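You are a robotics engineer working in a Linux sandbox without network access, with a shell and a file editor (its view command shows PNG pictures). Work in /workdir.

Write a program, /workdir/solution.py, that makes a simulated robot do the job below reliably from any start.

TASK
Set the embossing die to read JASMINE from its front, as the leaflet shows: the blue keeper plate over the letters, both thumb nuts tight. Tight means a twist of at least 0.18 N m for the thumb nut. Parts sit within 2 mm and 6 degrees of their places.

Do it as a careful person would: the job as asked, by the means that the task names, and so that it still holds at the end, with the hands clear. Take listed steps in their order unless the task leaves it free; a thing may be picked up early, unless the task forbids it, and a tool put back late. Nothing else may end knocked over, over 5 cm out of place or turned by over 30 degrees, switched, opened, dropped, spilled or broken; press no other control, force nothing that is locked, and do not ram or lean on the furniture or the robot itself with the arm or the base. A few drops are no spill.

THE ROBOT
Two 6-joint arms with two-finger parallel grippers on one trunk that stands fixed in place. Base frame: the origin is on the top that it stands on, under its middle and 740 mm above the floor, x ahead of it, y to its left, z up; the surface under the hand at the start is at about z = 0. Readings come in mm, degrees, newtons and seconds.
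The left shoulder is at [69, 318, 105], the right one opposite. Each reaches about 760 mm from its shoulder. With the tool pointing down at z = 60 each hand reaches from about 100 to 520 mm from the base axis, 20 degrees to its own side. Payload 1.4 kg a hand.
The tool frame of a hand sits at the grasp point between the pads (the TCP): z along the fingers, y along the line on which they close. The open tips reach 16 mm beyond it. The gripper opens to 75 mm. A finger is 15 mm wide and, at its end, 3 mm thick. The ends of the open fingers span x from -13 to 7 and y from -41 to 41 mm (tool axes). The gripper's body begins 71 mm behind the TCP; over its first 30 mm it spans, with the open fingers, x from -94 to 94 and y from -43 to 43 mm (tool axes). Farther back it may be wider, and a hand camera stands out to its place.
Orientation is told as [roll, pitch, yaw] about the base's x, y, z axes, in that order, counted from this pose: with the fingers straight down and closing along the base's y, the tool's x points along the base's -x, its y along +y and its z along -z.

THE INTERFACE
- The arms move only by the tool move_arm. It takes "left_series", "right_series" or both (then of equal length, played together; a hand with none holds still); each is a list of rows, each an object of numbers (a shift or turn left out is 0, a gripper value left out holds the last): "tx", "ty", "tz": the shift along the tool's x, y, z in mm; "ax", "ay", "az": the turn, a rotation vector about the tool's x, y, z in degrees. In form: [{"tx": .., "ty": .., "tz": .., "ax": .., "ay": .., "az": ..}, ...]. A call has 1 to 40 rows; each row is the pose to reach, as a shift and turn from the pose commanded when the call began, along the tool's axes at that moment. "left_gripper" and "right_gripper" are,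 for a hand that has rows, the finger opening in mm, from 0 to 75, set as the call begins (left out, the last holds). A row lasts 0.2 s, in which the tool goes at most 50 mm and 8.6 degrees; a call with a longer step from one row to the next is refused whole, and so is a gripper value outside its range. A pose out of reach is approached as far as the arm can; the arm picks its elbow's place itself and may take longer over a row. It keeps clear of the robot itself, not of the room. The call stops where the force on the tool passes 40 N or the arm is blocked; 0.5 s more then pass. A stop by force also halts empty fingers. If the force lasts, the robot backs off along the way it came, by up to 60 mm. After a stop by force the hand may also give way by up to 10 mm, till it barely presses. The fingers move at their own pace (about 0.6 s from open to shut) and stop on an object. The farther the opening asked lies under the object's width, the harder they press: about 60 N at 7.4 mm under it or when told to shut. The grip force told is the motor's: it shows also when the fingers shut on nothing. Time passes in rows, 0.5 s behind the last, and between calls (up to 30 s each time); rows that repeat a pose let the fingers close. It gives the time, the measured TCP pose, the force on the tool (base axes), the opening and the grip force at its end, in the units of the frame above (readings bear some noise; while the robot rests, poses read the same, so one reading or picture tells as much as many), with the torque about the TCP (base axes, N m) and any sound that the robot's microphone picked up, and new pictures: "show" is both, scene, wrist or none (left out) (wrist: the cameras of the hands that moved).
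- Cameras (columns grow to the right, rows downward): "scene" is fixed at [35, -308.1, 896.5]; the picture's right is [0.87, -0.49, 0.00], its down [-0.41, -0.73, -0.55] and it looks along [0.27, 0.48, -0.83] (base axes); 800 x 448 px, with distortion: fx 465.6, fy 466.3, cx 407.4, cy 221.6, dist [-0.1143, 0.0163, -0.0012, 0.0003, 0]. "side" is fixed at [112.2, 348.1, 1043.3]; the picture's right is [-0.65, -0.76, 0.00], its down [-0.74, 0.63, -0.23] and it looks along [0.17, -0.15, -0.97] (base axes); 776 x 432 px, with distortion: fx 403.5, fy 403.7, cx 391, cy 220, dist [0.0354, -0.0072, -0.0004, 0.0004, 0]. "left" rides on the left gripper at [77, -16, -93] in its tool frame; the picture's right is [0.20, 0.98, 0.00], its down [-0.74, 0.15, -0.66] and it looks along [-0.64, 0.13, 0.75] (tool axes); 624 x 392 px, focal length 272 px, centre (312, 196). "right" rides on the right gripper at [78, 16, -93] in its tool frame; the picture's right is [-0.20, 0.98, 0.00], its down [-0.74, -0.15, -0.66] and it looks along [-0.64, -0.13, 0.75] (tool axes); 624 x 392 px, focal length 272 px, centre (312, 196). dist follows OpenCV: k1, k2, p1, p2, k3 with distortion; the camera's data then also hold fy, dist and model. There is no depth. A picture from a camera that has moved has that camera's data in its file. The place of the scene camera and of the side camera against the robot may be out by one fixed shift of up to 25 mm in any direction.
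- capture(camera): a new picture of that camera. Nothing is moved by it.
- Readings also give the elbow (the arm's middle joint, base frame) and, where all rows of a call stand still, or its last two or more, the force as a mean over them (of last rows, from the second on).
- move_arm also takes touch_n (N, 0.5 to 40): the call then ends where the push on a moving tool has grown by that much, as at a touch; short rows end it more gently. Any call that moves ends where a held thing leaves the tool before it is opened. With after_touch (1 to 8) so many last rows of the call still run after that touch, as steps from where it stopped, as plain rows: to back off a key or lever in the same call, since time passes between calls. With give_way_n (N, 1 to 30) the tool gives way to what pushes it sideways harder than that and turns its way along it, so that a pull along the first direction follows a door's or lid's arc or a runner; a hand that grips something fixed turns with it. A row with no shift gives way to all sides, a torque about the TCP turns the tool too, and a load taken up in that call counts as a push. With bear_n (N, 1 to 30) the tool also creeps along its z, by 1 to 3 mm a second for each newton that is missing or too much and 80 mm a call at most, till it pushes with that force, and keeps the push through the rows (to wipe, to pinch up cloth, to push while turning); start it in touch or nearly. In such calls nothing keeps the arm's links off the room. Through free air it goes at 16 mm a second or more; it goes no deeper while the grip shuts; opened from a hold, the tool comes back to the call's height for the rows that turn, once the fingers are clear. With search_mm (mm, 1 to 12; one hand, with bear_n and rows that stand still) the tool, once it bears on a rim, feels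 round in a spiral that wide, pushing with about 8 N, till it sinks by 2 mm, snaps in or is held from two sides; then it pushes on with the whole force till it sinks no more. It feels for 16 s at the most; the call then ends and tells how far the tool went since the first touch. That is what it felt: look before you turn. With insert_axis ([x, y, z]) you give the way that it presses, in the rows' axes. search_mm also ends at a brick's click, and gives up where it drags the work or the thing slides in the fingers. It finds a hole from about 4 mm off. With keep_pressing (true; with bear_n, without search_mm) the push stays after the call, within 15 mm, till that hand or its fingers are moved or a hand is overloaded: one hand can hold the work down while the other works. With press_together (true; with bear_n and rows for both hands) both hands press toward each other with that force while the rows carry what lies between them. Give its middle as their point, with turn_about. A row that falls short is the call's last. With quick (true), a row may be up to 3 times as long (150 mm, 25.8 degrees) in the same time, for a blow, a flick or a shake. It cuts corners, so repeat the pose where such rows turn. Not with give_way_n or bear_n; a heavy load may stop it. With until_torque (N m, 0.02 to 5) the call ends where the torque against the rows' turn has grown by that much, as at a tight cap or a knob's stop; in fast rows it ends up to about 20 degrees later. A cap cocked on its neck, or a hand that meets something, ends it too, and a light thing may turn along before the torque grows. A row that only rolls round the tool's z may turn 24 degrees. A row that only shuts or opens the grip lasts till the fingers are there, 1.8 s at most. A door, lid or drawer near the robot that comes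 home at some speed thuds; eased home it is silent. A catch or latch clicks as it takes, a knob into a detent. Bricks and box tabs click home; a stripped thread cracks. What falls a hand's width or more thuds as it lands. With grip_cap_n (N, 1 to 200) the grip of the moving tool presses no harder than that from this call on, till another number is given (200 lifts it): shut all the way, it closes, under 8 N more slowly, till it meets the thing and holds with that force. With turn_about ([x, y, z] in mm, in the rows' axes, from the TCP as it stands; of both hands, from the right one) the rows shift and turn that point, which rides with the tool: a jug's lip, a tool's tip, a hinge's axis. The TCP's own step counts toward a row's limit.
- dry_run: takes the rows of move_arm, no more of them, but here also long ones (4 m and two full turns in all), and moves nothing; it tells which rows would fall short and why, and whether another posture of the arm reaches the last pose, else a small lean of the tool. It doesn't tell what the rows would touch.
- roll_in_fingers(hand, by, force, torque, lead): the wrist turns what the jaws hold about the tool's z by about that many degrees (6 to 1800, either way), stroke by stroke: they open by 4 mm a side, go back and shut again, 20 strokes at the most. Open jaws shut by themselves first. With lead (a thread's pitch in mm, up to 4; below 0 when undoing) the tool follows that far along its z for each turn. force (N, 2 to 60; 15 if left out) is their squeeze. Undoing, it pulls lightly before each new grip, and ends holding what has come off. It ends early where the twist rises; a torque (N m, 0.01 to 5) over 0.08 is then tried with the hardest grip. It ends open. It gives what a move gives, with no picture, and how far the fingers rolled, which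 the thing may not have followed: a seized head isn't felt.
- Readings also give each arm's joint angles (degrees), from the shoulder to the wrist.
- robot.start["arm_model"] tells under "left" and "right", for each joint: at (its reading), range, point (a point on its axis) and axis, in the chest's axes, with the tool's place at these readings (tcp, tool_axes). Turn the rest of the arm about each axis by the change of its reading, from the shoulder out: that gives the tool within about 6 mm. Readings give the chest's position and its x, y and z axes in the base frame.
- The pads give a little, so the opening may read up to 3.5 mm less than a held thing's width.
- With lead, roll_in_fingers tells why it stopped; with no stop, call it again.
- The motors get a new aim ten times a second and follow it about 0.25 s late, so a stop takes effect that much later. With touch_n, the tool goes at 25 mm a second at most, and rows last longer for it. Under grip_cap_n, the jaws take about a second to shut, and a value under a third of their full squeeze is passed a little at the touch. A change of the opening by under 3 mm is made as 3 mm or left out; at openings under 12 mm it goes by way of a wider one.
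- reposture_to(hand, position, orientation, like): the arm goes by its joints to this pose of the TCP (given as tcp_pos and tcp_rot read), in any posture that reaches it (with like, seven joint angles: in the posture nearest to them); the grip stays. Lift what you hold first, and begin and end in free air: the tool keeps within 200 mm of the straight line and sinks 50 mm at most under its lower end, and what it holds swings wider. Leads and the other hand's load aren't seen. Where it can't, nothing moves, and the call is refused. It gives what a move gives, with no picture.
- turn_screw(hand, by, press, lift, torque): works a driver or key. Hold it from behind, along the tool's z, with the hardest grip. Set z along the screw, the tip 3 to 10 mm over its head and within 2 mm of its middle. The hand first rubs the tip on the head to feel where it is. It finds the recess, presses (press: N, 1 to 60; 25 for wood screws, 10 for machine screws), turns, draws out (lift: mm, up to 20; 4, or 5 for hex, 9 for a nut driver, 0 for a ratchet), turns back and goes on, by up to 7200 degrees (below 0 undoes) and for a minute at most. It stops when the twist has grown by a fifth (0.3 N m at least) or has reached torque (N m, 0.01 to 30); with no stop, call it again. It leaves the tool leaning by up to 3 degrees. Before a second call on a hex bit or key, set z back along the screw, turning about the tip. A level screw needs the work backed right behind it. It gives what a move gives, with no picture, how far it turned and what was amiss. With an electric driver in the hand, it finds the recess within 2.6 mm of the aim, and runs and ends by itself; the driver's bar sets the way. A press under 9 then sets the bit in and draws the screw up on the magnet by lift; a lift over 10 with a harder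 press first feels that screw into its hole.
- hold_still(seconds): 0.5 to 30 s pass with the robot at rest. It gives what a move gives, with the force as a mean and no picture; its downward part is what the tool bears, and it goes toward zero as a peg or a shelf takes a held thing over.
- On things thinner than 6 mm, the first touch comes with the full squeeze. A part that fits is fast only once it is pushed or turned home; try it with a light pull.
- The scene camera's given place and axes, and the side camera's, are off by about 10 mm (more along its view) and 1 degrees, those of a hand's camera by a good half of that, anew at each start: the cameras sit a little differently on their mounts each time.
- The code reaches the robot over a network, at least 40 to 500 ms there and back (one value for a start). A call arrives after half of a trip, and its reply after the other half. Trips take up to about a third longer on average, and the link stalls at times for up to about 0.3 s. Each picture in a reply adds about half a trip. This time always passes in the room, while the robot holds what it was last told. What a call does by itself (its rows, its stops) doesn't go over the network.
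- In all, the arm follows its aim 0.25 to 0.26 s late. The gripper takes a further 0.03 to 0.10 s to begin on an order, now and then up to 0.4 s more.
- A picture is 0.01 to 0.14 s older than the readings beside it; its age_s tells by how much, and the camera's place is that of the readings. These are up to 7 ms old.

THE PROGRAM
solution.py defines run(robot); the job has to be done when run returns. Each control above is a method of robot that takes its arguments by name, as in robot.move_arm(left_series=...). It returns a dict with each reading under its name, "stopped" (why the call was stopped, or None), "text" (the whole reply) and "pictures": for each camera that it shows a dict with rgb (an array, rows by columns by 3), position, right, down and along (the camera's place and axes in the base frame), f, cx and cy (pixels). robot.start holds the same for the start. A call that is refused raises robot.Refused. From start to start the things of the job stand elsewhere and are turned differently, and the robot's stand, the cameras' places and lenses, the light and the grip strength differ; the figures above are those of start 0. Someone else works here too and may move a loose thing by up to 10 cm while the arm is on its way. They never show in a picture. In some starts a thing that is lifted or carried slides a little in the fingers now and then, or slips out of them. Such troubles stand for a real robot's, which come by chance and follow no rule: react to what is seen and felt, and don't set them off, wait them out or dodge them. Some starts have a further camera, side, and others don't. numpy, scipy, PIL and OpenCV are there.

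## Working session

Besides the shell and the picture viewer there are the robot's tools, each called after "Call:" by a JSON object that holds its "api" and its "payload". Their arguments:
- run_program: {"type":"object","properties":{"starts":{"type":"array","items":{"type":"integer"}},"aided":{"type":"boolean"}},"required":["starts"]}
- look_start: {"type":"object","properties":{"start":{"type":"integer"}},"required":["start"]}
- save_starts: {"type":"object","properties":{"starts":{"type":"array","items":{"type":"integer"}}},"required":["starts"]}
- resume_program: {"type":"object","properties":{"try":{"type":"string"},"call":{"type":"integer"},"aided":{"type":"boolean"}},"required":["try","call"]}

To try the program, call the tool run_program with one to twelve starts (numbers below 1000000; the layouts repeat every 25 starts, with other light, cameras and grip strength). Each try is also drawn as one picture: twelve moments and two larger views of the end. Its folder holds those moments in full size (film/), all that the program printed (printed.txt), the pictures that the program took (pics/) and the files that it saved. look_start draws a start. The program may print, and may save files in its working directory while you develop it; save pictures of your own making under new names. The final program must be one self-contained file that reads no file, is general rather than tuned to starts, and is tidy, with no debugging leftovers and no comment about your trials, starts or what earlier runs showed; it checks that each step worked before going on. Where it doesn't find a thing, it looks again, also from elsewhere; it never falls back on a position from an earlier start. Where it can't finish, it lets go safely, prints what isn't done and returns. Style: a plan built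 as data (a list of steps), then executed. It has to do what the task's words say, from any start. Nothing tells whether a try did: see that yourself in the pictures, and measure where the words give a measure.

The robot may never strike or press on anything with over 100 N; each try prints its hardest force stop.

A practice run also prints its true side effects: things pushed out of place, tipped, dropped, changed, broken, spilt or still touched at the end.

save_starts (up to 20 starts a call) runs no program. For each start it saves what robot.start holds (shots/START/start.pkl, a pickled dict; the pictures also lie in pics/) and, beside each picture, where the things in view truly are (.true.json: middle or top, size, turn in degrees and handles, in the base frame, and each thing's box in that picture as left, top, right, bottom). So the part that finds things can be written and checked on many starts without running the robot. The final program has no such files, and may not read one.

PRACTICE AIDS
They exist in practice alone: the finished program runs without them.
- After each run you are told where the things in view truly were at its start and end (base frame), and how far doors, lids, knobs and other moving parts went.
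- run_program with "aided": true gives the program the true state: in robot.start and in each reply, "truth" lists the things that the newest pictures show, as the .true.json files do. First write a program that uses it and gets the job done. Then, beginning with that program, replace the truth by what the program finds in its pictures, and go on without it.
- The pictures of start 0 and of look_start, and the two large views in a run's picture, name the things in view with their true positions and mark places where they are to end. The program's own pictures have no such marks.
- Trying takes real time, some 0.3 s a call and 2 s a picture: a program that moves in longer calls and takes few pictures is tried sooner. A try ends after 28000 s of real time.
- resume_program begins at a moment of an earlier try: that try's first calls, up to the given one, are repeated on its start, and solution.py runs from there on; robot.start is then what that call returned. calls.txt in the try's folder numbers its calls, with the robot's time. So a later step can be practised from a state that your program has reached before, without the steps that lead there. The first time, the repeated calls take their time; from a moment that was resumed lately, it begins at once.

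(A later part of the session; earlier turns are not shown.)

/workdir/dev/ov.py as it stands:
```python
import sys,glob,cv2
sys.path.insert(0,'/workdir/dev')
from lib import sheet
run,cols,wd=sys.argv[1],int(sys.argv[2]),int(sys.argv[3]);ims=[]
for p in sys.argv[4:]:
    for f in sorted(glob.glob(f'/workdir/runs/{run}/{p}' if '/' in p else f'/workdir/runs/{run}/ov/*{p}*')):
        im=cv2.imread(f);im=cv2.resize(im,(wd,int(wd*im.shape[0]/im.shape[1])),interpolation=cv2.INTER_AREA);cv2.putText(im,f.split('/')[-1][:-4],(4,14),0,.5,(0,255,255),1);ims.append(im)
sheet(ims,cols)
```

```bash
cd /workdir; grep -v "play " runs/035_start3/out.txt | cut -c1-190 | tail -75
```

```text
[297|760s] again [-0.02 -0.43 -0.67  0.08  0.06 -0.14] 0.89 279
[301|769s] again [ 0.07  0.44 -0.13  0.01  0.    0.11] 0.88 276
[305|776s] held [-2.95 -0.09  1.94 -0.04  0.21 -0.08] 0.7/196 0.8/222 0.8/223 0.8/220 0.8/223 0.7/212 0.3/80 ([524.0, -37.0, 79.0], 0.0, 0)
[305|776s] die r [ 0.92  2.06  0.13 -0.09 -0.14 -0.01] 0.83 146
[310|789s] held [-0.03 -0.04  0.04  0.03  0.02 -0.02] 0.7/205 0.8/239 0.8/242 0.8/240 0.8/241 0.7/202 0.3/76 ([521.0, -38.0, 61.0], 0.0, 1)
[310|789s] die r [ 0.48  0.5   0.21  0.01 -0.12 -0.09] 0.76 159
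[314|800s] held [-0.01 -0.03  0.04 -0.02 -0.   -0.  ] 0.7/202 0.8/236 0.7/216 0.8/236 0.8/234 0.7/196 0.3/74 ([521.0, -40.0, 62.0], 0.0, 1)
[314|800s] die r [ 0.47  0.8   0.15 -0.05 -0.15 -0.04] 0.81 169
[314|800s] aimed [ 0.46  0.46 33.77  0.02 -0.08  0.07]
[315|804s] sink [ 0.06  1.38 -2.05 -0.17  0.21 -0.05] [ 5.3  3.  -0.5]
[316|806s] sink [-0.32 -0.41 -2.19 -0.26  0.42 -0.07] [-2.9 -2.  -2. ]
[317|809s] sink [-0.06 -0.15  0.45  0.06 -0.07 -0.09] [ 0.6  0.6 -1. ]
[318|811s] sink [-0.18  0.21  4.79  0.24 -0.49 -0.15] [1.2 0.8 0.5]
[319|816s] rub 1 [-2.22 -0.07 -3.37 -0.27  0.45 -0.17] [-6.5 -4.1 -3.6]
[320|818s] sink [ 1.33  0.22  0.92  0.14 -0.19 -0.23] [ 2.8  1.1 -0.6]
[320|818s] work_in True [-1.22  0.97  0.04  0.14 -0.19 -0.23]
[322|821s] done: lay the keeper plate
[322|821s] ===== fasten nut 1
[322|821s] move nut right cost 1.8 tilt 0 final
[324|828s] spot r nut 20 [-1.39  1.48 -3.89  0.78  0.03 -0.02] 0.92 72 [ 386. -124.    0.] 0 [([388.0, -111.0, 9.0], 44.0, 0), ([512.0, -249.0, 9.0], 33.0, 0)]
[328|838s] again [-0.15  0.18  0.91  0.08  0.03  0.  ] 0.86 67
[332|844s] held [ 0.79 -0.05 -3.75 -0.   -4.9  -0.  ] 0.5/22 0.7/31 0.7/31 0.7/31 0.5/22 0.7/31 0.5/24 [([414.0, -37.0, 86.0], 28.0, 1), ([512.0, -249.0, 9.0], 33.0, 0)]
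[332|844s] die r [-0.26  0.2  -1.28 -0.25  0.11  0.14] 0.64 456
[337|857s] held [ 0.09  0.   -0.07  0.    0.06  0.  ] 0.6/29 0.7/30 0.7/30 0.3/13 0.7/31 0.7/32 0.6/28 [([413.0, -40.0, 63.0], 28.0, 4), ([512.0, -249.0, 9.0], 33.0, 0)]
[337|857s] die r [ 0.08 -0.02 -1.29 -0.25  0.09  0.12] 0.68 421
[340|865s] held [ 0.07 -0.01 -0.07 -0.    0.07 -0.  ] 0.6/28 0.7/30 0.6/29 0.3/16 0.7/30 0.7/30 0.6/27 [([414.0, -40.0, 64.0], 28.0, 4), ([512.0, -249.0, 9.0], 33.0, 0)]
[340|865s] die r [ 0.1  -0.21 -1.06 -0.21  0.13  0.1 ] 0.64 404
[340|865s] aimed [ 0.03  0.05 25.16  0.09 -0.3  -0.1 ]
[341|868s] sink [ 0.69  1.41  7.78  0.62 -0.57 -0.09] [1.4 0.8 3. ]
[342|873s] rub 1.5 [-0.59 -0.33 -2.74 -0.43  0.22  0.22] [1.3 0.7 0.8]
[343|877s] rub 3 [-0.71  0.   -3.7  -0.47  0.32  0.09] [3.  1.2 0.9]
[344|879s] sink [-0.12  0.77 -0.45  0.09 -0.03 -0.18] [-0.3  0.  -1.6]
[344|879s] work_in True [-0.83  0.77  9.38  0.09 -0.03 -0.18]
[346|883s] strokes right 235 0
[346|883s] trouble with 'fasten nut 1': the right arm cannot reach that far
[347|885s] strokes right 235 0
[347|885s] trouble with 'fasten nut 1': the right arm cannot reach that far
[347|885s] Traceback (most recent call last):
  File "/workdir/src/90_plan.py", line 100, in perform
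    action(bench, *arguments)
    ~~~~~~^^^^^^^^^^^^^^^^^^^
  File "/workdir/src/90_plan.py", line 65, in fasten_nut
    screw_down(bench, nut)
    ~~~~~~~~~~^^^^^^^^^^^^
  File "/workdir/src/80_job.py", line 339, in screw_down
    hand.travel(shifted(bench.die.pose @ tools[at], 40 * UP), opening=STROKE_OPENING)
    ~~~~~~~~~~~^^^^^^^^^^^^^^^^^^^^^^^^^^^^^^^^^^^^^^^^^^^^^^^^^^^^^^^^^^^^^^^^^^^^^^
  File "/workdir/src/50_hand.py", line 195, in travel
    raise Trouble(f"the {self.side} arm cannot reach that far")
lib.Trouble: the right arm cannot reach that far

During handling of the above exception, another exception occurred:

Traceback (most recent call last):
  File "/workdir/dev/harness.py", line 70, in run
    lib.run(Spy(robot))
    ~~~~~~~^^^^^^^^^^^^
  File "/workdir/src/90_plan.py", line 112, in run
    while plan and perform(bench, plan[0]):
                   ~~~~~~~^^^^^^^^^^^^^^^^
  File "/workdir/dev/harness.py", line 9, in g
    r=f(*a,**k)
  File "/workdir/src/90_plan.py", line 105, in perform
    recover(bench)
    ~~~~~~~^^^^^^^
  File "/workdir/src/90_plan.py", line 91, in recover
    hand.glide(shifted(hand.tool, 40 * UP), 6, may_stop=True)
    ~~~~~~~~~~^^^^^^^^^^^^^^^^^^^^^^^^^^^^^^^^^^^^^^^^^^^^^^^
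  File "/workdir/src/50_hand.py", line 220, in glide
    postures = self.line(self.tool, tool, int(norm(gap(self.tool, tool)) / 8) + 1)
  File "/workdir/src/50_hand.py", line 215, in line
    raise Trouble(f"the {self.side} arm cannot reach that far")
lib.Trouble: the right arm cannot reach that far

[347|885s] real 890.7639622688293 cpu 82.93759743
```

```bash
cd /workdir && grep -E "=====|trouble|work_in|move |STOPPED|nut height|strokes" runs/035_start4/out.txt | cut -c1-170
```

```text
[0|0s] ===== find the die and its front
[44|119s] ===== find the letters, the plate and the nuts
[57|164s] ===== fetch the far parts
[57|164s] ===== set the letter J
[57|164s] move letter J left cost 1.7 tilt 8 final
[69|197s] work_in True [-0.15  0.49  1.   -0.01  0.02 -0.09]
[71|201s] ===== set the letter A
[71|201s] move letter A left cost 2.1 tilt 16 final
[87|242s] work_in True [-0.01  0.79  0.06 -0.    0.09  0.13]
[89|246s] ===== set the letter S
[89|246s] move letter S left cost 2.0 tilt 8 final
[104|281s] work_in True [ 0.42 -0.27  1.    0.01 -0.15 -0.13]
[106|285s] ===== set the letter M
[106|285s] move letter M left cost 2.9 tilt 35 final
[128|343s] work_in False [-1.06 -0.99  9.59  0.18  0.55 -0.44]
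[137|369s] work_in False [-1.37 -1.65  9.11 -0.04  0.34 -0.14]
[147|399s] work_in True [-0.78  1.52  0.61  0.33  0.    0.27]
[149|403s] ===== set the letter I
[149|403s] move letter I left cost 2.2 tilt 16 final
[166|446s] work_in True [ 0.77  1.68  0.25 -0.06  0.21  0.14]
[168|450s] ===== set the letter N
[168|450s] move letter N left cost 3.5 tilt 44 final
[177|472s] move letter N left cost 3.1 tilt 42 final
[186|493s] move letter N left cost 3.1 tilt 42 final
[195|509s] move letter N left cost 3.2 tilt 42 final
[204|524s] move letter N left cost 3.1 tilt 42 final
[213|544s] move letter N left cost 3.1 tilt 42 final
[222|564s] move letter N left cost 3.1 tilt 42 final
[231|580s] trouble with 'set the letter N': the letter N cannot be picked up
[232|583s] move letter N left cost 3.2 tilt 42 final
[241|603s] move letter N left cost 3.1 tilt 42 final
[250|623s] move letter N left cost 3.1 tilt 42 final
[259|639s] move letter N left cost 3.2 tilt 44 final
[268|655s] move letter N left cost 3.2 tilt 44 final
[277|671s] move letter N left cost 3.2 tilt 42 final
[286|691s] move letter N left cost 3.1 tilt 42 final
[311|760s] work_in False [-1.74 -1.47  9.33  0.19  0.39 -0.01]
[323|796s] work_in False [-2.27 -1.56  9.1   0.26  0.51 -0.08]
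[331|819s] work_in False [-3.75 -1.19  9.32  0.28  1.31 -0.38]
[348|869s] work_in False [ 0.12 -1.1   9.    0.09  0.43  0.02]
[361|907s] work_in False [-2.25 -2.76  8.99 -0.09  0.77 -0.15]
[369|930s] work_in False [-1.9   0.51  9.41  0.48  0.51  0.14]
[386|980s] work_in False [-3.43 -3.68 10.89 -0.55  1.15 -0.33]
[394|1003s] work_in False [-1.52 -0.57 10.69  0.49  0.53 -0.09]
[411|1054s] work_in False [-1.3  -0.7  10.68  0.26  0.49  0.14]
[419|1077s] work_in False [-2.15 -0.2  10.32  0.54  0.83 -0.26]
[420|1078s] trouble with 'set the letter N': the letter N does not go onto its seat
[427|1099s] move letter N left cost 1.8 tilt 8 final
[449|1159s] work_in True [-0.26 -0.62 -0.16  0.1  -0.27 -0.11]
[451|1163s] ===== set the letter E
[451|1163s] move letter E left cost 2.8 tilt 35 final
[477|1238s] work_in True [-0.95 -0.12  0.15  0.09 -0.05  0.12]
[479|1242s] ===== lay the keeper plate
[479|1242s] move plate left cost 1.8 tilt 0 final
[511|1330s] work_in True [-0.04 -0.97  1.31  0.15 -0.14  0.39]
[513|1334s] ===== fasten nut 1
[513|1334s] move nut left cost 1.7 tilt 0 final
[542|1413s] work_in True [ 0.19 -1.73  8.71  0.26 -0.26  0.17]
[544|1417s] strokes left 235 0
[546|1422s] nut height 5.786458601594674 0.86 [([421.0, 266.0, 49.0], -30.0, 0), ([127.0, -46.0, 9.0], -120.0, 0)]
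[560|1498s] nut height 3.986363098306917 0.86 [([421.0, 266.0, 46.0], 6.0, 0), ([127.0, -46.0, 9.0], -120.0, 0)]
[574|1573s] nut height 2.0800651292953063 0.86 [([421.0, 266.0, 44.0], 36.0, 0), ([127.0, -46.0, 9.0], -120.0, 0)]
[588|1644s] nut height -0.857546533347552 0.86 [([421.0, 266.0, 41.0], 67.0, 0), ([127.0, -46.0, 9.0], -120.0, 0)]
[595|1669s] STOPPED move_arm stopped in row 11 (left hand): the torque grew by the amount asked; the commanded pose is now the measured one
[598|1673s] nut height -1.0676159982842393 0.86 [([421.0, 266.0, 41.0], -33.0, 0), ([127.0, -46.0, 9.0], -120.0, 0)]
[601|1679s] STOPPED move_arm stopped in row 4 (left hand): the torque grew by the amount asked; the commanded pose is now the measured one
[604|1684s] ===== fasten nut 2
[604|1684s] move nut left cost 1.7 tilt 0 final
[621|1729s] work_in True [-0.9   0.98  7.88 -0.2  -0.3  -0.24]
[623|1733s] strokes left 240 0
[625|1738s] nut height 8.56248382464237 0.81 [([421.0, 266.0, 41.0], -35.0, 0), ([272.0, 116.0, 49.0], -84.0, 0)]
[639|1813s] nut height 4.57032139033884 0.81 [([421.0, 266.0, 41.0], -35.0, 0), ([272.0, 116.0, 46.0], -71.0, 0)]
[652|1890s] nut height 1.0932139528347804 0.81 [([421.0, 266.0, 41.0], -35.0, 0), ([272.0, 116.0, 44.0], -54.0, 0)]
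[665|1965s] nut height -0.7241731153737945 0.81 [([421.0, 266.0, 41.0], -35.0, 0), ([272.0, 116.0, 41.0], -42.0, 0)]
[672|1986s] STOPPED move_arm stopped in row 3 (left hand): the torque grew by the amount asked; the commanded pose is now the measured one
[675|1990s] nut height -0.4662178066554148 0.81 [([421.0, 266.0, 41.0], -35.0, 0), ([272.0, 116.0, 41.0], -90.0, 0)]
[678|1996s] STOPPED move_arm stopped in row 3 (left hand): the torque grew by the amount asked; the commanded pose is now the measured one
```

```bash
cd /workdir && awk -F'[[|]' '$2>=168 && $2<=186' runs/035_start4/out.txt | grep -v "play \|tray" | cut -c1-200; echo ...;  awk -F'[[|]' '$2>=286 && $2<=324' runs/035_start4/out.txt | grep -v "play \|tray" | cut -c1-200; ls runs/035_start4/ov | awk -F_ '$1>=168 && $1<=312' | tr '\n' ' '
```

```text
[168|450s] done: set the letter I
[168|450s] ===== set the letter N
[168|450s] move letter N left cost 3.5 tilt 44 final
[170|456s] spot l letter N 20 NONE None [681. 466.   4.] -157 ([676.0, 448.0, 19.0], -159.0, 0)
[177|472s] move letter N left cost 3.1 tilt 42 final
[179|476s] spot l letter N 20 NONE None [665. 460.   4.] -160 ([676.0, 448.0, 19.0], -159.0, 0)
[186|493s] move letter N left cost 3.1 tilt 42 final
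...
[286|691s] move letter N left cost 3.1 tilt 42 final
[288|694s] spot l letter N 20 [ 4.45  1.47  0.72 -0.2   0.48  2.08] 0.65 71 [669. 461.   4.] -158 ([676.0, 448.0, 19.0], -159.0, 0)
[291|702s] again [ 0.07 -0.36  0.34  0.02 -0.07  0.3 ] 0.52 55
[295|712s] again [ 0.06 -0.33  0.24  0.06 -0.04  0.24] 0.56 59
[299|723s] held [ 2.6  -0.   -2.15 -0.01 -2.43 -0.  ] 0.4/32 0.6/48 0.2/5 0.6/52 0.6/48 0.5/44 0.6/49 ([317.0, 160.0, 58.0], -135.0, 1)
[299|723s] die l [ 0.07  0.07  0.55 -0.31  0.09  0.  ] 0.75 197
[304|737s] held [ 0.22 -0.08  0.05 -0.   -0.05 -0.  ] 0.5/45 0.6/48 0.3/17 0.3/31 0.5/42 0.5/39 0.6/49 ([320.0, 164.0, 43.0], -135.0, 2)
[304|737s] die l [ 0.05 -0.18  0.46 -0.17  0.04 -0.17] 0.78 160
[308|749s] held [ 0.05  0.08 -0.03 -0.    0.01 -0.01] 0.6/47 0.6/54 0.3/22 0.4/40 0.6/52 0.5/43 0.6/52 ([320.0, 165.0, 44.0], -135.0, 2)
[308|749s] die l [-0.35 -0.44  0.26 -0.16  0.05 -0.16] 0.82 174
[308|749s] aimed [ 0.25  0.57 15.7   0.28  0.32 -0.1 ]
[309|752s] sink [ 0.36 -1.45  5.74 -0.1  -0.34 -0.39] [-1.2 -0.2  3.1]
[310|756s] rub 1.5 [-1.6  -1.13 -1.29 -0.03  0.57  0.05] [0.4 0.  0.2]
[311|760s] rub 3 [-1.74 -1.47 -0.13  0.19  0.39 -0.01] [ 0.9 -3.1  1.2]
[311|760s] work_in False [-1.74 -1.47  9.33  0.19  0.39 -0.01]
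[317|775s] held [ 0.03  0.06 -0.03 -0.    0.04 -0.01] 0.6/54 0.7/57 0.4/30 0.4/37 0.7/58 0.6/48 0.7/59 ([319.0, 164.0, 44.0], -135.0, 2)
[317|775s] die l [ 0.27 -0.27  0.44 -0.15  0.07 -0.17] 0.79 165
[320|784s] held [ 0.01 -0.04  0.01 -0.    0.04 -0.  ] 0.5/43 0.5/47 0.3/20 0.2/21 0.5/40 0.5/40 0.5/43 ([320.0, 163.0, 43.0], -135.0, 2)
[320|784s] die l [ 0.06 -0.08  0.42 -0.24  0.05 -0.12] 0.80 168
[320|784s] aimed [ 0.23 -0.62 14.94  0.07  0.09  0.08]
[321|787s] sink [ 0.3  -1.34  6.09 -0.45 -0.35 -0.03] [-0.7  0.2  3.9]
[322|791s] rub 1.5 [-2.23 -0.96 -1.54 -0.09  0.89  0.09] [ 0.5 -1.6  0.5]
[323|796s] rub 3 [-2.27 -1.56 -0.45  0.26  0.51 -0.08] [ 0.4 -1.4  0.7]
[323|796s] work_in False [-2.27 -1.56  9.1   0.26  0.51 -0.08]
0170_spot_block.jpg 0173_spot_tray.jpg 0179_spot_block.jpg 0182_spot_tray.jpg 0188_spot_block.jpg 0191_spot_tray.jpg 0197_spot_block.jpg 0200_spot_tray.jpg 0206_spot_block.jpg 0209_spot_tray.jpg 0215_spot_block.jpg 0218_spot_tray.jpg 0224_spot_block.jpg 0227_spot_tray.jpg 0234_spot_block.jpg 0237_spot_tray.jpg 0243_spot_block.jpg 0246_spot_tray.jpg 0252_spot_block.jpg 0255_spot_tray.jpg 0261_spot_block.jpg 0264_spot_tray.jpg 0270_spot_block.jpg 0273_spot_tray.jpg 0279_spot_block.jpg 0282_spot_tray.jpg 0288_spot_block.jpg 0291_again.jpg 0295_again.jpg 0299_die.jpg 0299_held.jpg 0304_die.jpg 0304_held.jpg 0308_die.jpg 0308_held.jpg 
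```

```bash
cd /workdir && rm -f dev/m.png; python3 dev/ov.py 035_start4 3 620 0170_ 0179_ 0288_ 0291_ 0308_die 0308_held
```

```text
(no output)
```

View /workdir/dev/m.png

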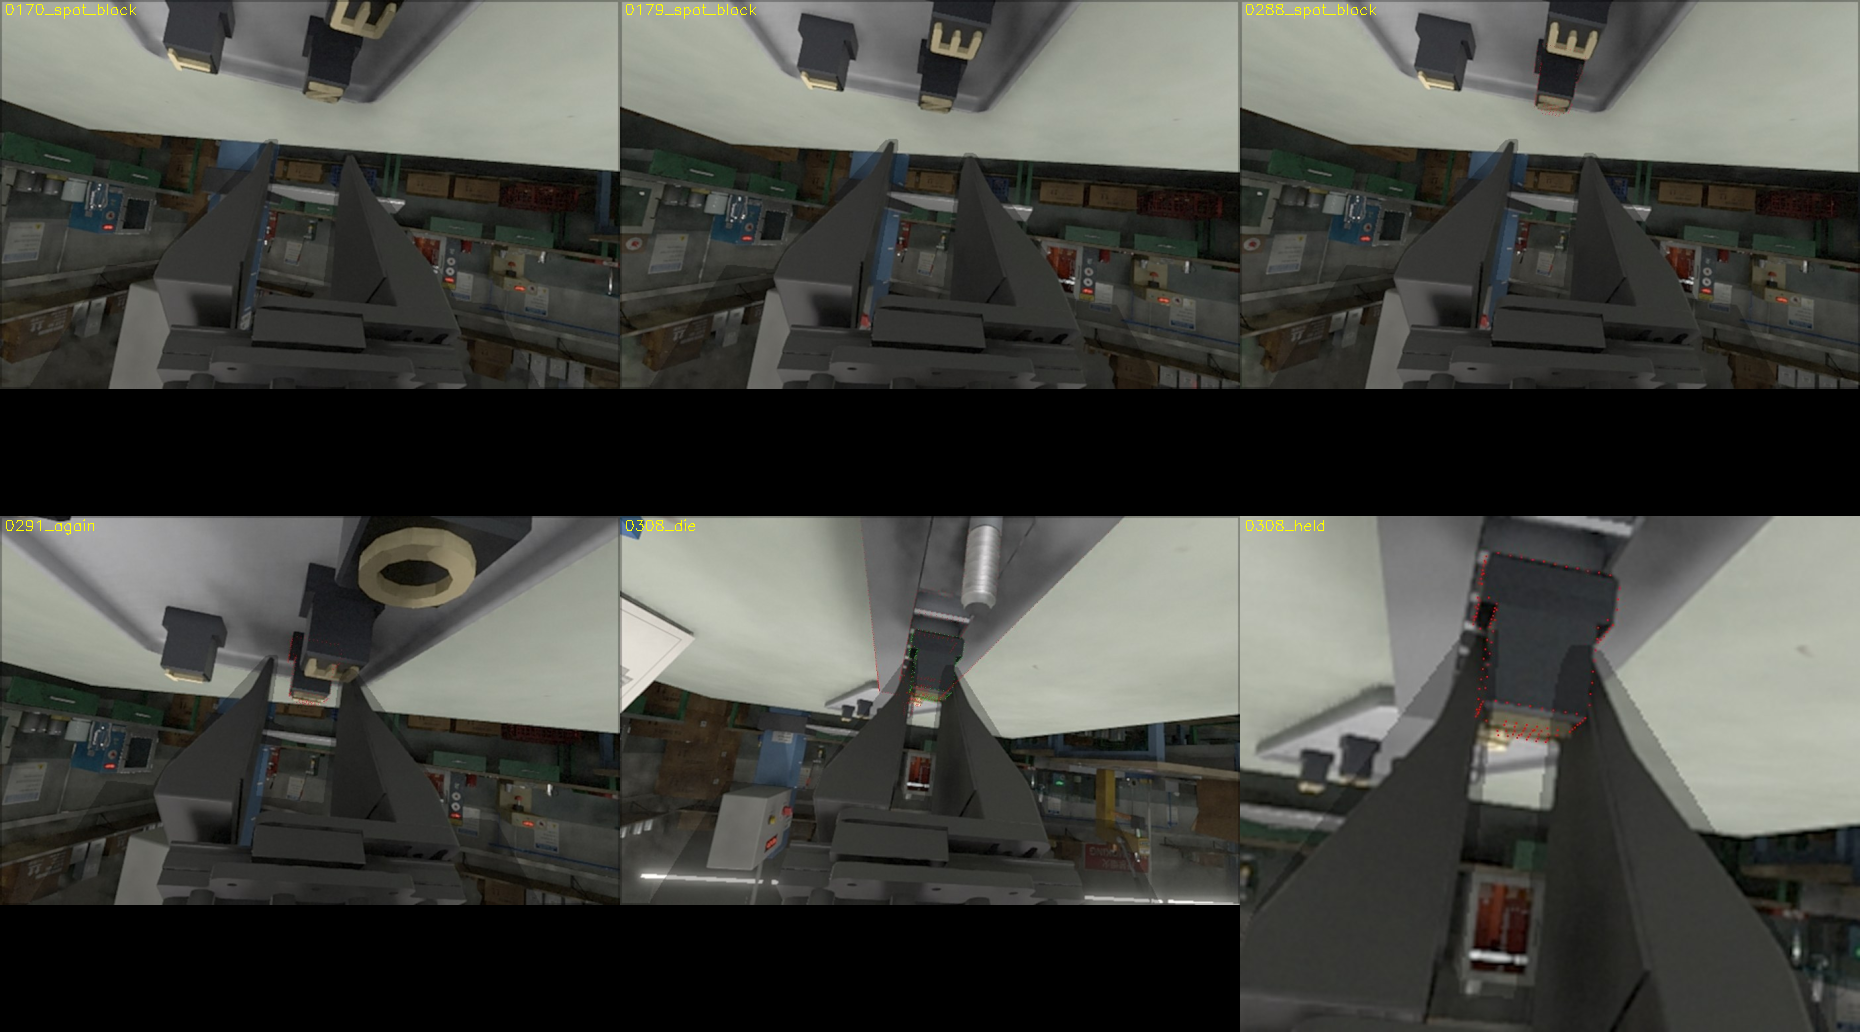

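```bash
cd /workdir && awk -F'[[|]' '$2>=325 && $2<=421' runs/035_start4/out.txt | grep -E "held|aimed|sink|rub" | sed -E 's/ ([0-9]\.[0-9]\/[0-9]+ )+/ /' | cut -c1-130 | head -48; grep -E "=====|trouble|work_in|move |STOPPED" runs/035_start3/out.txt | cut -c1-120
```

```text
[328|807s] held [-0.02 -0.12 -0.04 -0.01  0.04  0.01] ([321.0, 164.0, 43.0], -136.0, 2)
[328|807s] aimed [-0.29 -0.09 14.67  0.04  0.08 -0.26]
[329|810s] sink [-0.45 -0.71  6.96  0.15 -0.4  -0.34] [-1.2 -2.1  3.8]
[330|814s] rub 1.5 [-3.99 -1.22 -2.52  0.21  1.22 -0.23] [-0.8 -2.6  0.9]
[331|819s] rub 3 [-3.75 -1.19 -0.12  0.28  1.31 -0.38] [-0.5 -3.1  2.4]
[337|833s] held [ 0.05  0.08 -0.    0.    0.   -0.02] ([318.0, 165.0, 43.0], -135.0, 1)
[341|845s] held [ 0.02  0.07  0.01 -0.    0.04 -0.01] ([318.0, 163.0, 44.0], -135.0, 1)
[345|857s] held [ 0.02  0.03  0.02  0.    0.04 -0.02] ([317.0, 165.0, 43.0], -136.0, 1)
[345|857s] aimed [-0.31  1.94 14.74  0.03 -0.29  0.11]
[346|860s] sink [ 0.56 -0.79  4.79 -0.31 -0.37  0.15] [ 0.5 -0.9  1.7]
[347|864s] rub 1.5 [-0.11 -1.04 -0.56 -0.08  0.23  0.01] [ 0.9 -0.5  0.6]
[348|869s] rub 3 [ 0.12 -1.1  -0.23  0.09  0.43  0.02] [1.2 0.1 1.7]
[354|883s] held [-0.02  0.01 -0.02 -0.    0.09 -0.01] ([318.0, 166.0, 43.0], -136.0, 2)
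[358|895s] held [ 0.01  0.03  0.02 -0.    0.06 -0.01] ([319.0, 166.0, 42.0], -136.0, 1)
[358|895s] aimed [-0.3   0.4  13.92  0.16  0.21 -0.03]
[359|898s] sink [-0.64 -1.4   6.42 -0.03 -0.24 -0.29] [-2.3  0.6  3.7]
[360|903s] rub 1.5 [-2.63 -3.05 -1.94 -0.49  0.67 -0.09] [-0.7  1.8  1.1]
[361|907s] rub 3 [-2.25 -2.76 -0.48 -0.09  0.77 -0.15] [ 0.6 -2.5  2.6]
[366|918s] held [ 0.01 -0.15  0.01 -0.   -0.01  0.  ] ([319.0, 162.0, 43.0], -136.0, 1)
[366|918s] aimed [ 0.08  0.28 14.58 -0.11  0.1   0.07]
[367|922s] sink [ 0.73 -1.05  6.01 -0.26 -0.58 -0.1 ] [-1.3  2.   2.2]
[368|926s] rub 1.5 [-1.92  1.08 -1.48  0.61  0.82  0.05] [-0.6  0.1  0.1]
[369|930s] rub 3 [-1.9   0.51 -0.12  0.48  0.51  0.14] [ 1.1 -0.7  1.6]
[375|945s] held [-0.02 -0.08 -0.02 -0.01  0.06  0.  ] ([322.0, 166.0, 43.0], -136.0, 2)
[379|956s] held [ 0.01 -0.03 -0.03 -0.   -0.02 -0.  ] ([322.0, 166.0, 42.0], -136.0, 1)
[383|968s] held [ 0.02  0.02 -0.04 -0.    0.04 -0.01] ([322.0, 166.0, 43.0], -136.0, 2)
[383|968s] aimed [-0.89 -1.21 14.75 -0.17  0.36 -0.18]
[384|972s] sink [-1.87 -1.99  7.63 -0.02 -0.4  -0.57] [-2.4 -2.6  4.2]
[385|976s] rub 1.5 [-2.46 -3.1  -0.89 -0.4   0.73 -0.24] [-0.2 -1.6  1.1]
[386|980s] rub 3 [-3.43 -3.68 -0.85 -0.55  1.15 -0.33] [ 0.6 -1.4  2.2]
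[391|991s] held [ 0.05  0.08  0.01 -0.01 -0.03  0.01] ([316.0, 162.0, 43.0], -136.0, 1)
[391|991s] aimed [-0.12  0.52 14.67  0.1   0.03  0.09]
[392|995s] sink [ 0.14 -1.24  6.11 -0.11 -0.52 -0.3 ] [ 0.4 -1.   3.6]
[393|999s] rub 1.5 [-1.79 -1.59 -0.42  0.01  0.41 -0.01] [0.7 0.1 1.8]
[394|1003s] rub 3 [-1.52 -0.57 -0.    0.49  0.53 -0.09] [ 0.8 -1.5  1.5]
[400|1018s] held [-0.05  0.05 -0.03 -0.01  0.07  0.01] ([322.0, 160.0, 44.0], -136.0, 2)
[404|1030s] held [ 0.01  0.03  0.   -0.01  0.07  0.  ] ([322.0, 160.0, 43.0], -136.0, 1)
[408|1042s] held [ 0.01  0.04 -0.02 -0.01  0.05  0.01] ([324.0, 161.0, 44.0], -136.0, 1)
[408|1042s] aimed [ 0.97  0.42 15.46 -0.06 -0.07  0.2 ]
[409|1045s] sink [-0.1  -0.83  5.84 -0.21 -0.24  0.21] [-1.5  0.4  2.8]
[410|1049s] rub 1.5 [-1.75 -1.13 -0.07  0.11  0.3   0.22] [ 0.9 -0.8  0.5]
[411|1054s] rub 3 [-1.3  -0.7  -0.08  0.26  0.49  0.14] [ 0.3 -1.6  1.1]
[416|1065s] held [ 0.03 -0.05  0.01 -0.    0.05 -0.  ] ([316.0, 166.0, 43.0], -136.0, 1)
[416|1065s] aimed [ 0.27 -0.14 15.02 -0.05 -0.06 -0.1 ]
[417|1068s] sink [-0.09 -1.24  6.04 -0.37 -0.53 -0.27] [-0.1  0.2  2.4]
[418|1072s] rub 1.5 [-0.49 -0.17 -0.27 -0.1   0.09  0.01] [-0.3 -0.6 -0.5]
[419|1077s] rub 3 [-2.15 -0.2  -0.45  0.54  0.83 -0.26] [ 1.5 -2.7  1.3]
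[0|0s] ===== find the die and its front
[43|110s] ===== find the letters, the plate and the nuts
[63|171s] ===== fetch the far parts
[63|171s] move nut right cost 6.6 tilt 66 spot [ 480. -190.    0.] 30 rim True
[68|186s] move nut right cost 6.5 tilt 66 spot [ 510. -280.    0.] 0 rim True
[86|227s] move nut left cost 4.5 tilt 34 spot [ 390. -130.    0.] -60 rim False
[101|270s] move plate right cost 7.9 tilt 66 spot [ 510.  -190.    12.5] 0 rim True
[121|332s] ===== set the letter E
[121|332s] move letter E right cost 2.7 tilt 35 final
[143|389s] work_in True [ 0.05  0.06  0.61  0.15 -0.15  0.14]
[145|392s] ===== set the letter N
[145|392s] move letter N right cost 2.6 tilt 30 final
[162|433s] work_in True [-0.27 -0.61  1.45 -0.13  0.18 -0.06]
[164|436s] ===== set the letter I
[164|436s] move letter I right cost 2.5 tilt 30 final
[190|502s] work_in True [-1.98  0.67  0.9   0.06 -0.01 -0.29]
[192|506s] ===== set the letter M
[192|506s] move letter M right cost 2.3 tilt 24 final
[208|542s] work_in True [ 0.37  1.52 -0.41 -0.1  -0.04 -0.01]
[210|545s] ===== set the letter S
[210|545s] move letter S right cost 2.4 tilt 24 final
[233|600s] work_in True [ 0.44 -0.12 -1.06  0.08 -0.24 -0.03]
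[235|604s] ===== set the letter A
[235|604s] move letter A right cost 2.2 tilt 16 final
[258|657s] work_in True [ 1.66  0.19  1.26  0.03 -0.11 -0.25]
[260|660s] ===== set the letter J
[267|682s] move letter J right cost 2.4 tilt 16 final
[289|744s] work_in True [-0.05  0.43 -0.73  0.03 -0.15  0.1 ]
[291|747s] ===== lay the keeper plate
[291|747s] move plate right cost 2.8 tilt 24 final
[320|818s] work_in True [-1.22  0.97  0.04  0.14 -0.19 -0.23]
[322|821s] ===== fasten nut 1
[322|821s] move nut right cost 1.8 tilt 0 final
[344|879s] work_in True [-0.83  0.77  9.38  0.09 -0.03 -0.18]
[346|883s] trouble with 'fasten nut 1': the right arm cannot reach that far
[347|885s] trouble with 'fasten nut 1': the right arm cannot reach that far
```

```bash
cd /workdir && awk -F'[[|]' '$2>=121 && $2<=290' runs/035_start3/out.txt | grep -E "aimed|sink|rub|=====" | cut -c1-100; awk -F'[[|]' '$2>=106 && $2<=147' runs/035_start4/out.txt | grep -E "spot|again|held|die|aimed|sink|rub" | sed -E 's/ ([0-9]\.[0-9]\/[0-9]+ )+/ /' | cut -c1-120
```

```text
[121|332s] ===== set the letter E
[141|383s] aimed [-0.42 -0.24 12.95  0.03  0.1   0.07]
[142|386s] sink [-0.7  -0.06 -3.4   0.04  0.22  0.19] [ 2.6  1.5 -0.6]
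[143|389s] sink [ 0.75  0.11  3.11  0.15 -0.15  0.14] [3.4 1.9 1.5]
[145|392s] ===== set the letter N
[161|430s] aimed [-0.19 -0.41 16.3  -0.    0.08 -0.18]
[162|433s] sink [-0.27 -0.61 -3.55 -0.13  0.18 -0.06] [-3.7 -1.2 -2.9]
[164|436s] ===== set the letter I
[187|493s] aimed [ 0.24 -0.44 18.89  0.2  -0.31  0.05]
[188|496s] sink [-1.71  1.23 -0.84  0.02  0.02  0.22] [-2.3 -1.9 -1.6]
[189|498s] sink [ 0.17 -0.15  2.57  0.08 -0.26 -0.26] [3.4 3.3 1.9]
[190|502s] rub 1 [-0.27 -0.56 -0.83  0.06 -0.01 -0.29] [1.  0.1 1. ]
[192|506s] ===== set the letter M
[206|536s] aimed [ 0.08  0.21 17.42  0.08  0.08 -0.17]
[207|539s] sink [ 0.21  0.97 -2.94 -0.13  0.05  0.09] [3.4 2.  0.5]
[208|542s] sink [ 0.15  0.55  2.09 -0.1  -0.04 -0.01] [2.5 0.8 0.9]
[210|545s] ===== set the letter S
[231|595s] aimed [-2.03  1.74 15.19  0.15 -0.11 -0.09]
[232|598s] sink [ 0.05  0.13 -1.56  0.07 -0.11  0.07] [ 1.7  0.2 -1.1]
[233|600s] sink [ 0.39 -0.25  0.5   0.08 -0.24 -0.03] [-2.5 -0.4 -1.5]
[235|604s] ===== set the letter A
[257|654s] aimed [ 1.85 -1.9  13.11 -0.2   0.35 -0.27]
[258|657s] sink [ 1.66  0.19 -3.74  0.03 -0.11 -0.25] [-3.2 -2.9 -2.4]
[260|660s] ===== set the letter J
[287|738s] aimed [-0.61  0.35 14.1   0.04  0.18 -0.06]
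[288|741s] sink [-0.16  0.59 -0.31 -0.07 -0.18 -0.04] [-3.9 -3.  -2.8]
[289|744s] sink [ 0.11 -0.15 -0.42  0.03 -0.15  0.1 ] [-3.2 -2.1 -1.6]
[108|289s] spot l letter M 20 [-2.08  1.5   0.75  0.82  0.02 -0.18] 0.80 104 [644. 389.   4.] -157 ([651.0, 379.0, 19.0]
[113|301s] again [-0.13 -0.62 -1.35  0.08 -0.18  0.11] 0.65 68
[116|307s] again [-0.08  0.9   0.36  0.03 -0.11  0.41] 0.66 69
[120|317s] held [ 0.45  0.17  0.1   0.02 -0.12 -0.01] ([345.0, 191.0, 61.0], -135.0, 0)
[120|317s] die l [-1.35 -0.68  0.38  0.06  0.14  0.17] 0.71 210
[125|331s] held [ 0.37  0.04  0.09  0.01 -0.09  0.01] ([345.0, 189.0, 44.0], -136.0, 0)
[125|331s] die l [-0.73 -0.37  0.26  0.01  0.14  0.1 ] 0.72 207
[125|331s] aimed [ 0.08 -0.52 15.03  0.06 -0.27 -0.13]
[126|334s] sink [-0.1  -0.84  4.52 -0.06 -0.39 -0.45] [-0.2 -0.5  1.3]
[127|338s] rub 1.5 [-0.39 -0.79 -0.13 -0.18  0.11 -0.11] [-0.1 -0.6  0.6]
[128|343s] rub 3 [-1.06 -0.99  0.2   0.18  0.55 -0.44] [ 1.2 -2.7  2.5]
[134|357s] held [ 0.05  0.08 -0.02 -0.    0.02 -0.  ] ([345.0, 189.0, 44.0], -135.0, 1)
[134|357s] die l [-1.16 -1.61  0.47  0.03  0.27 -0.17] 0.71 204
[134|357s] aimed [-0.27  0.26 14.61 -0.04 -0.17  0.12]
[135|361s] sink [ 0.56 -0.38  4.09 -0.02 -0.13  0.13] [ 0.7 -1.8  3.3]
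[136|365s] rub 1.5 [-0.25 -0.77  0.25 -0.32 -0.14 -0.06] [-0.4 -0.2  1.5]
[137|369s] rub 3 [-1.37 -1.65 -0.23 -0.04  0.34 -0.14] [ 0.5 -1.3  2. ]
[143|384s] held [-0.   -0.02 -0.04 -0.    0.05 -0.  ] ([347.0, 189.0, 45.0], -136.0, 1)
[143|384s] die l [-0.97 -1.39  0.44  0.04  0.2  -0.08] 0.68 187
[143|384s] aimed [-0.12  0.22 15.07 -0.15  0.03 -0.03]
[144|387s] sink [ 1.28 -0.32  4.4  -0.31 -0.45 -0.14] [ 0.8 -1.3  3.1]
[145|392s] rub 1.5 [ 0.58 -1.23 -0.18 -0.24 -0.19  0.05] [0.1 1.1 0.1]
[146|396s] rub 3 [-1.02  0.15 -2.66  0.7   0.76 -0.15] [-0.3  1.1 -1. ]
[147|399s] sink [ 0.24  1.36 -0.95  0.33  0.    0.27] [ 0.9 -1.2 -0.4]
```

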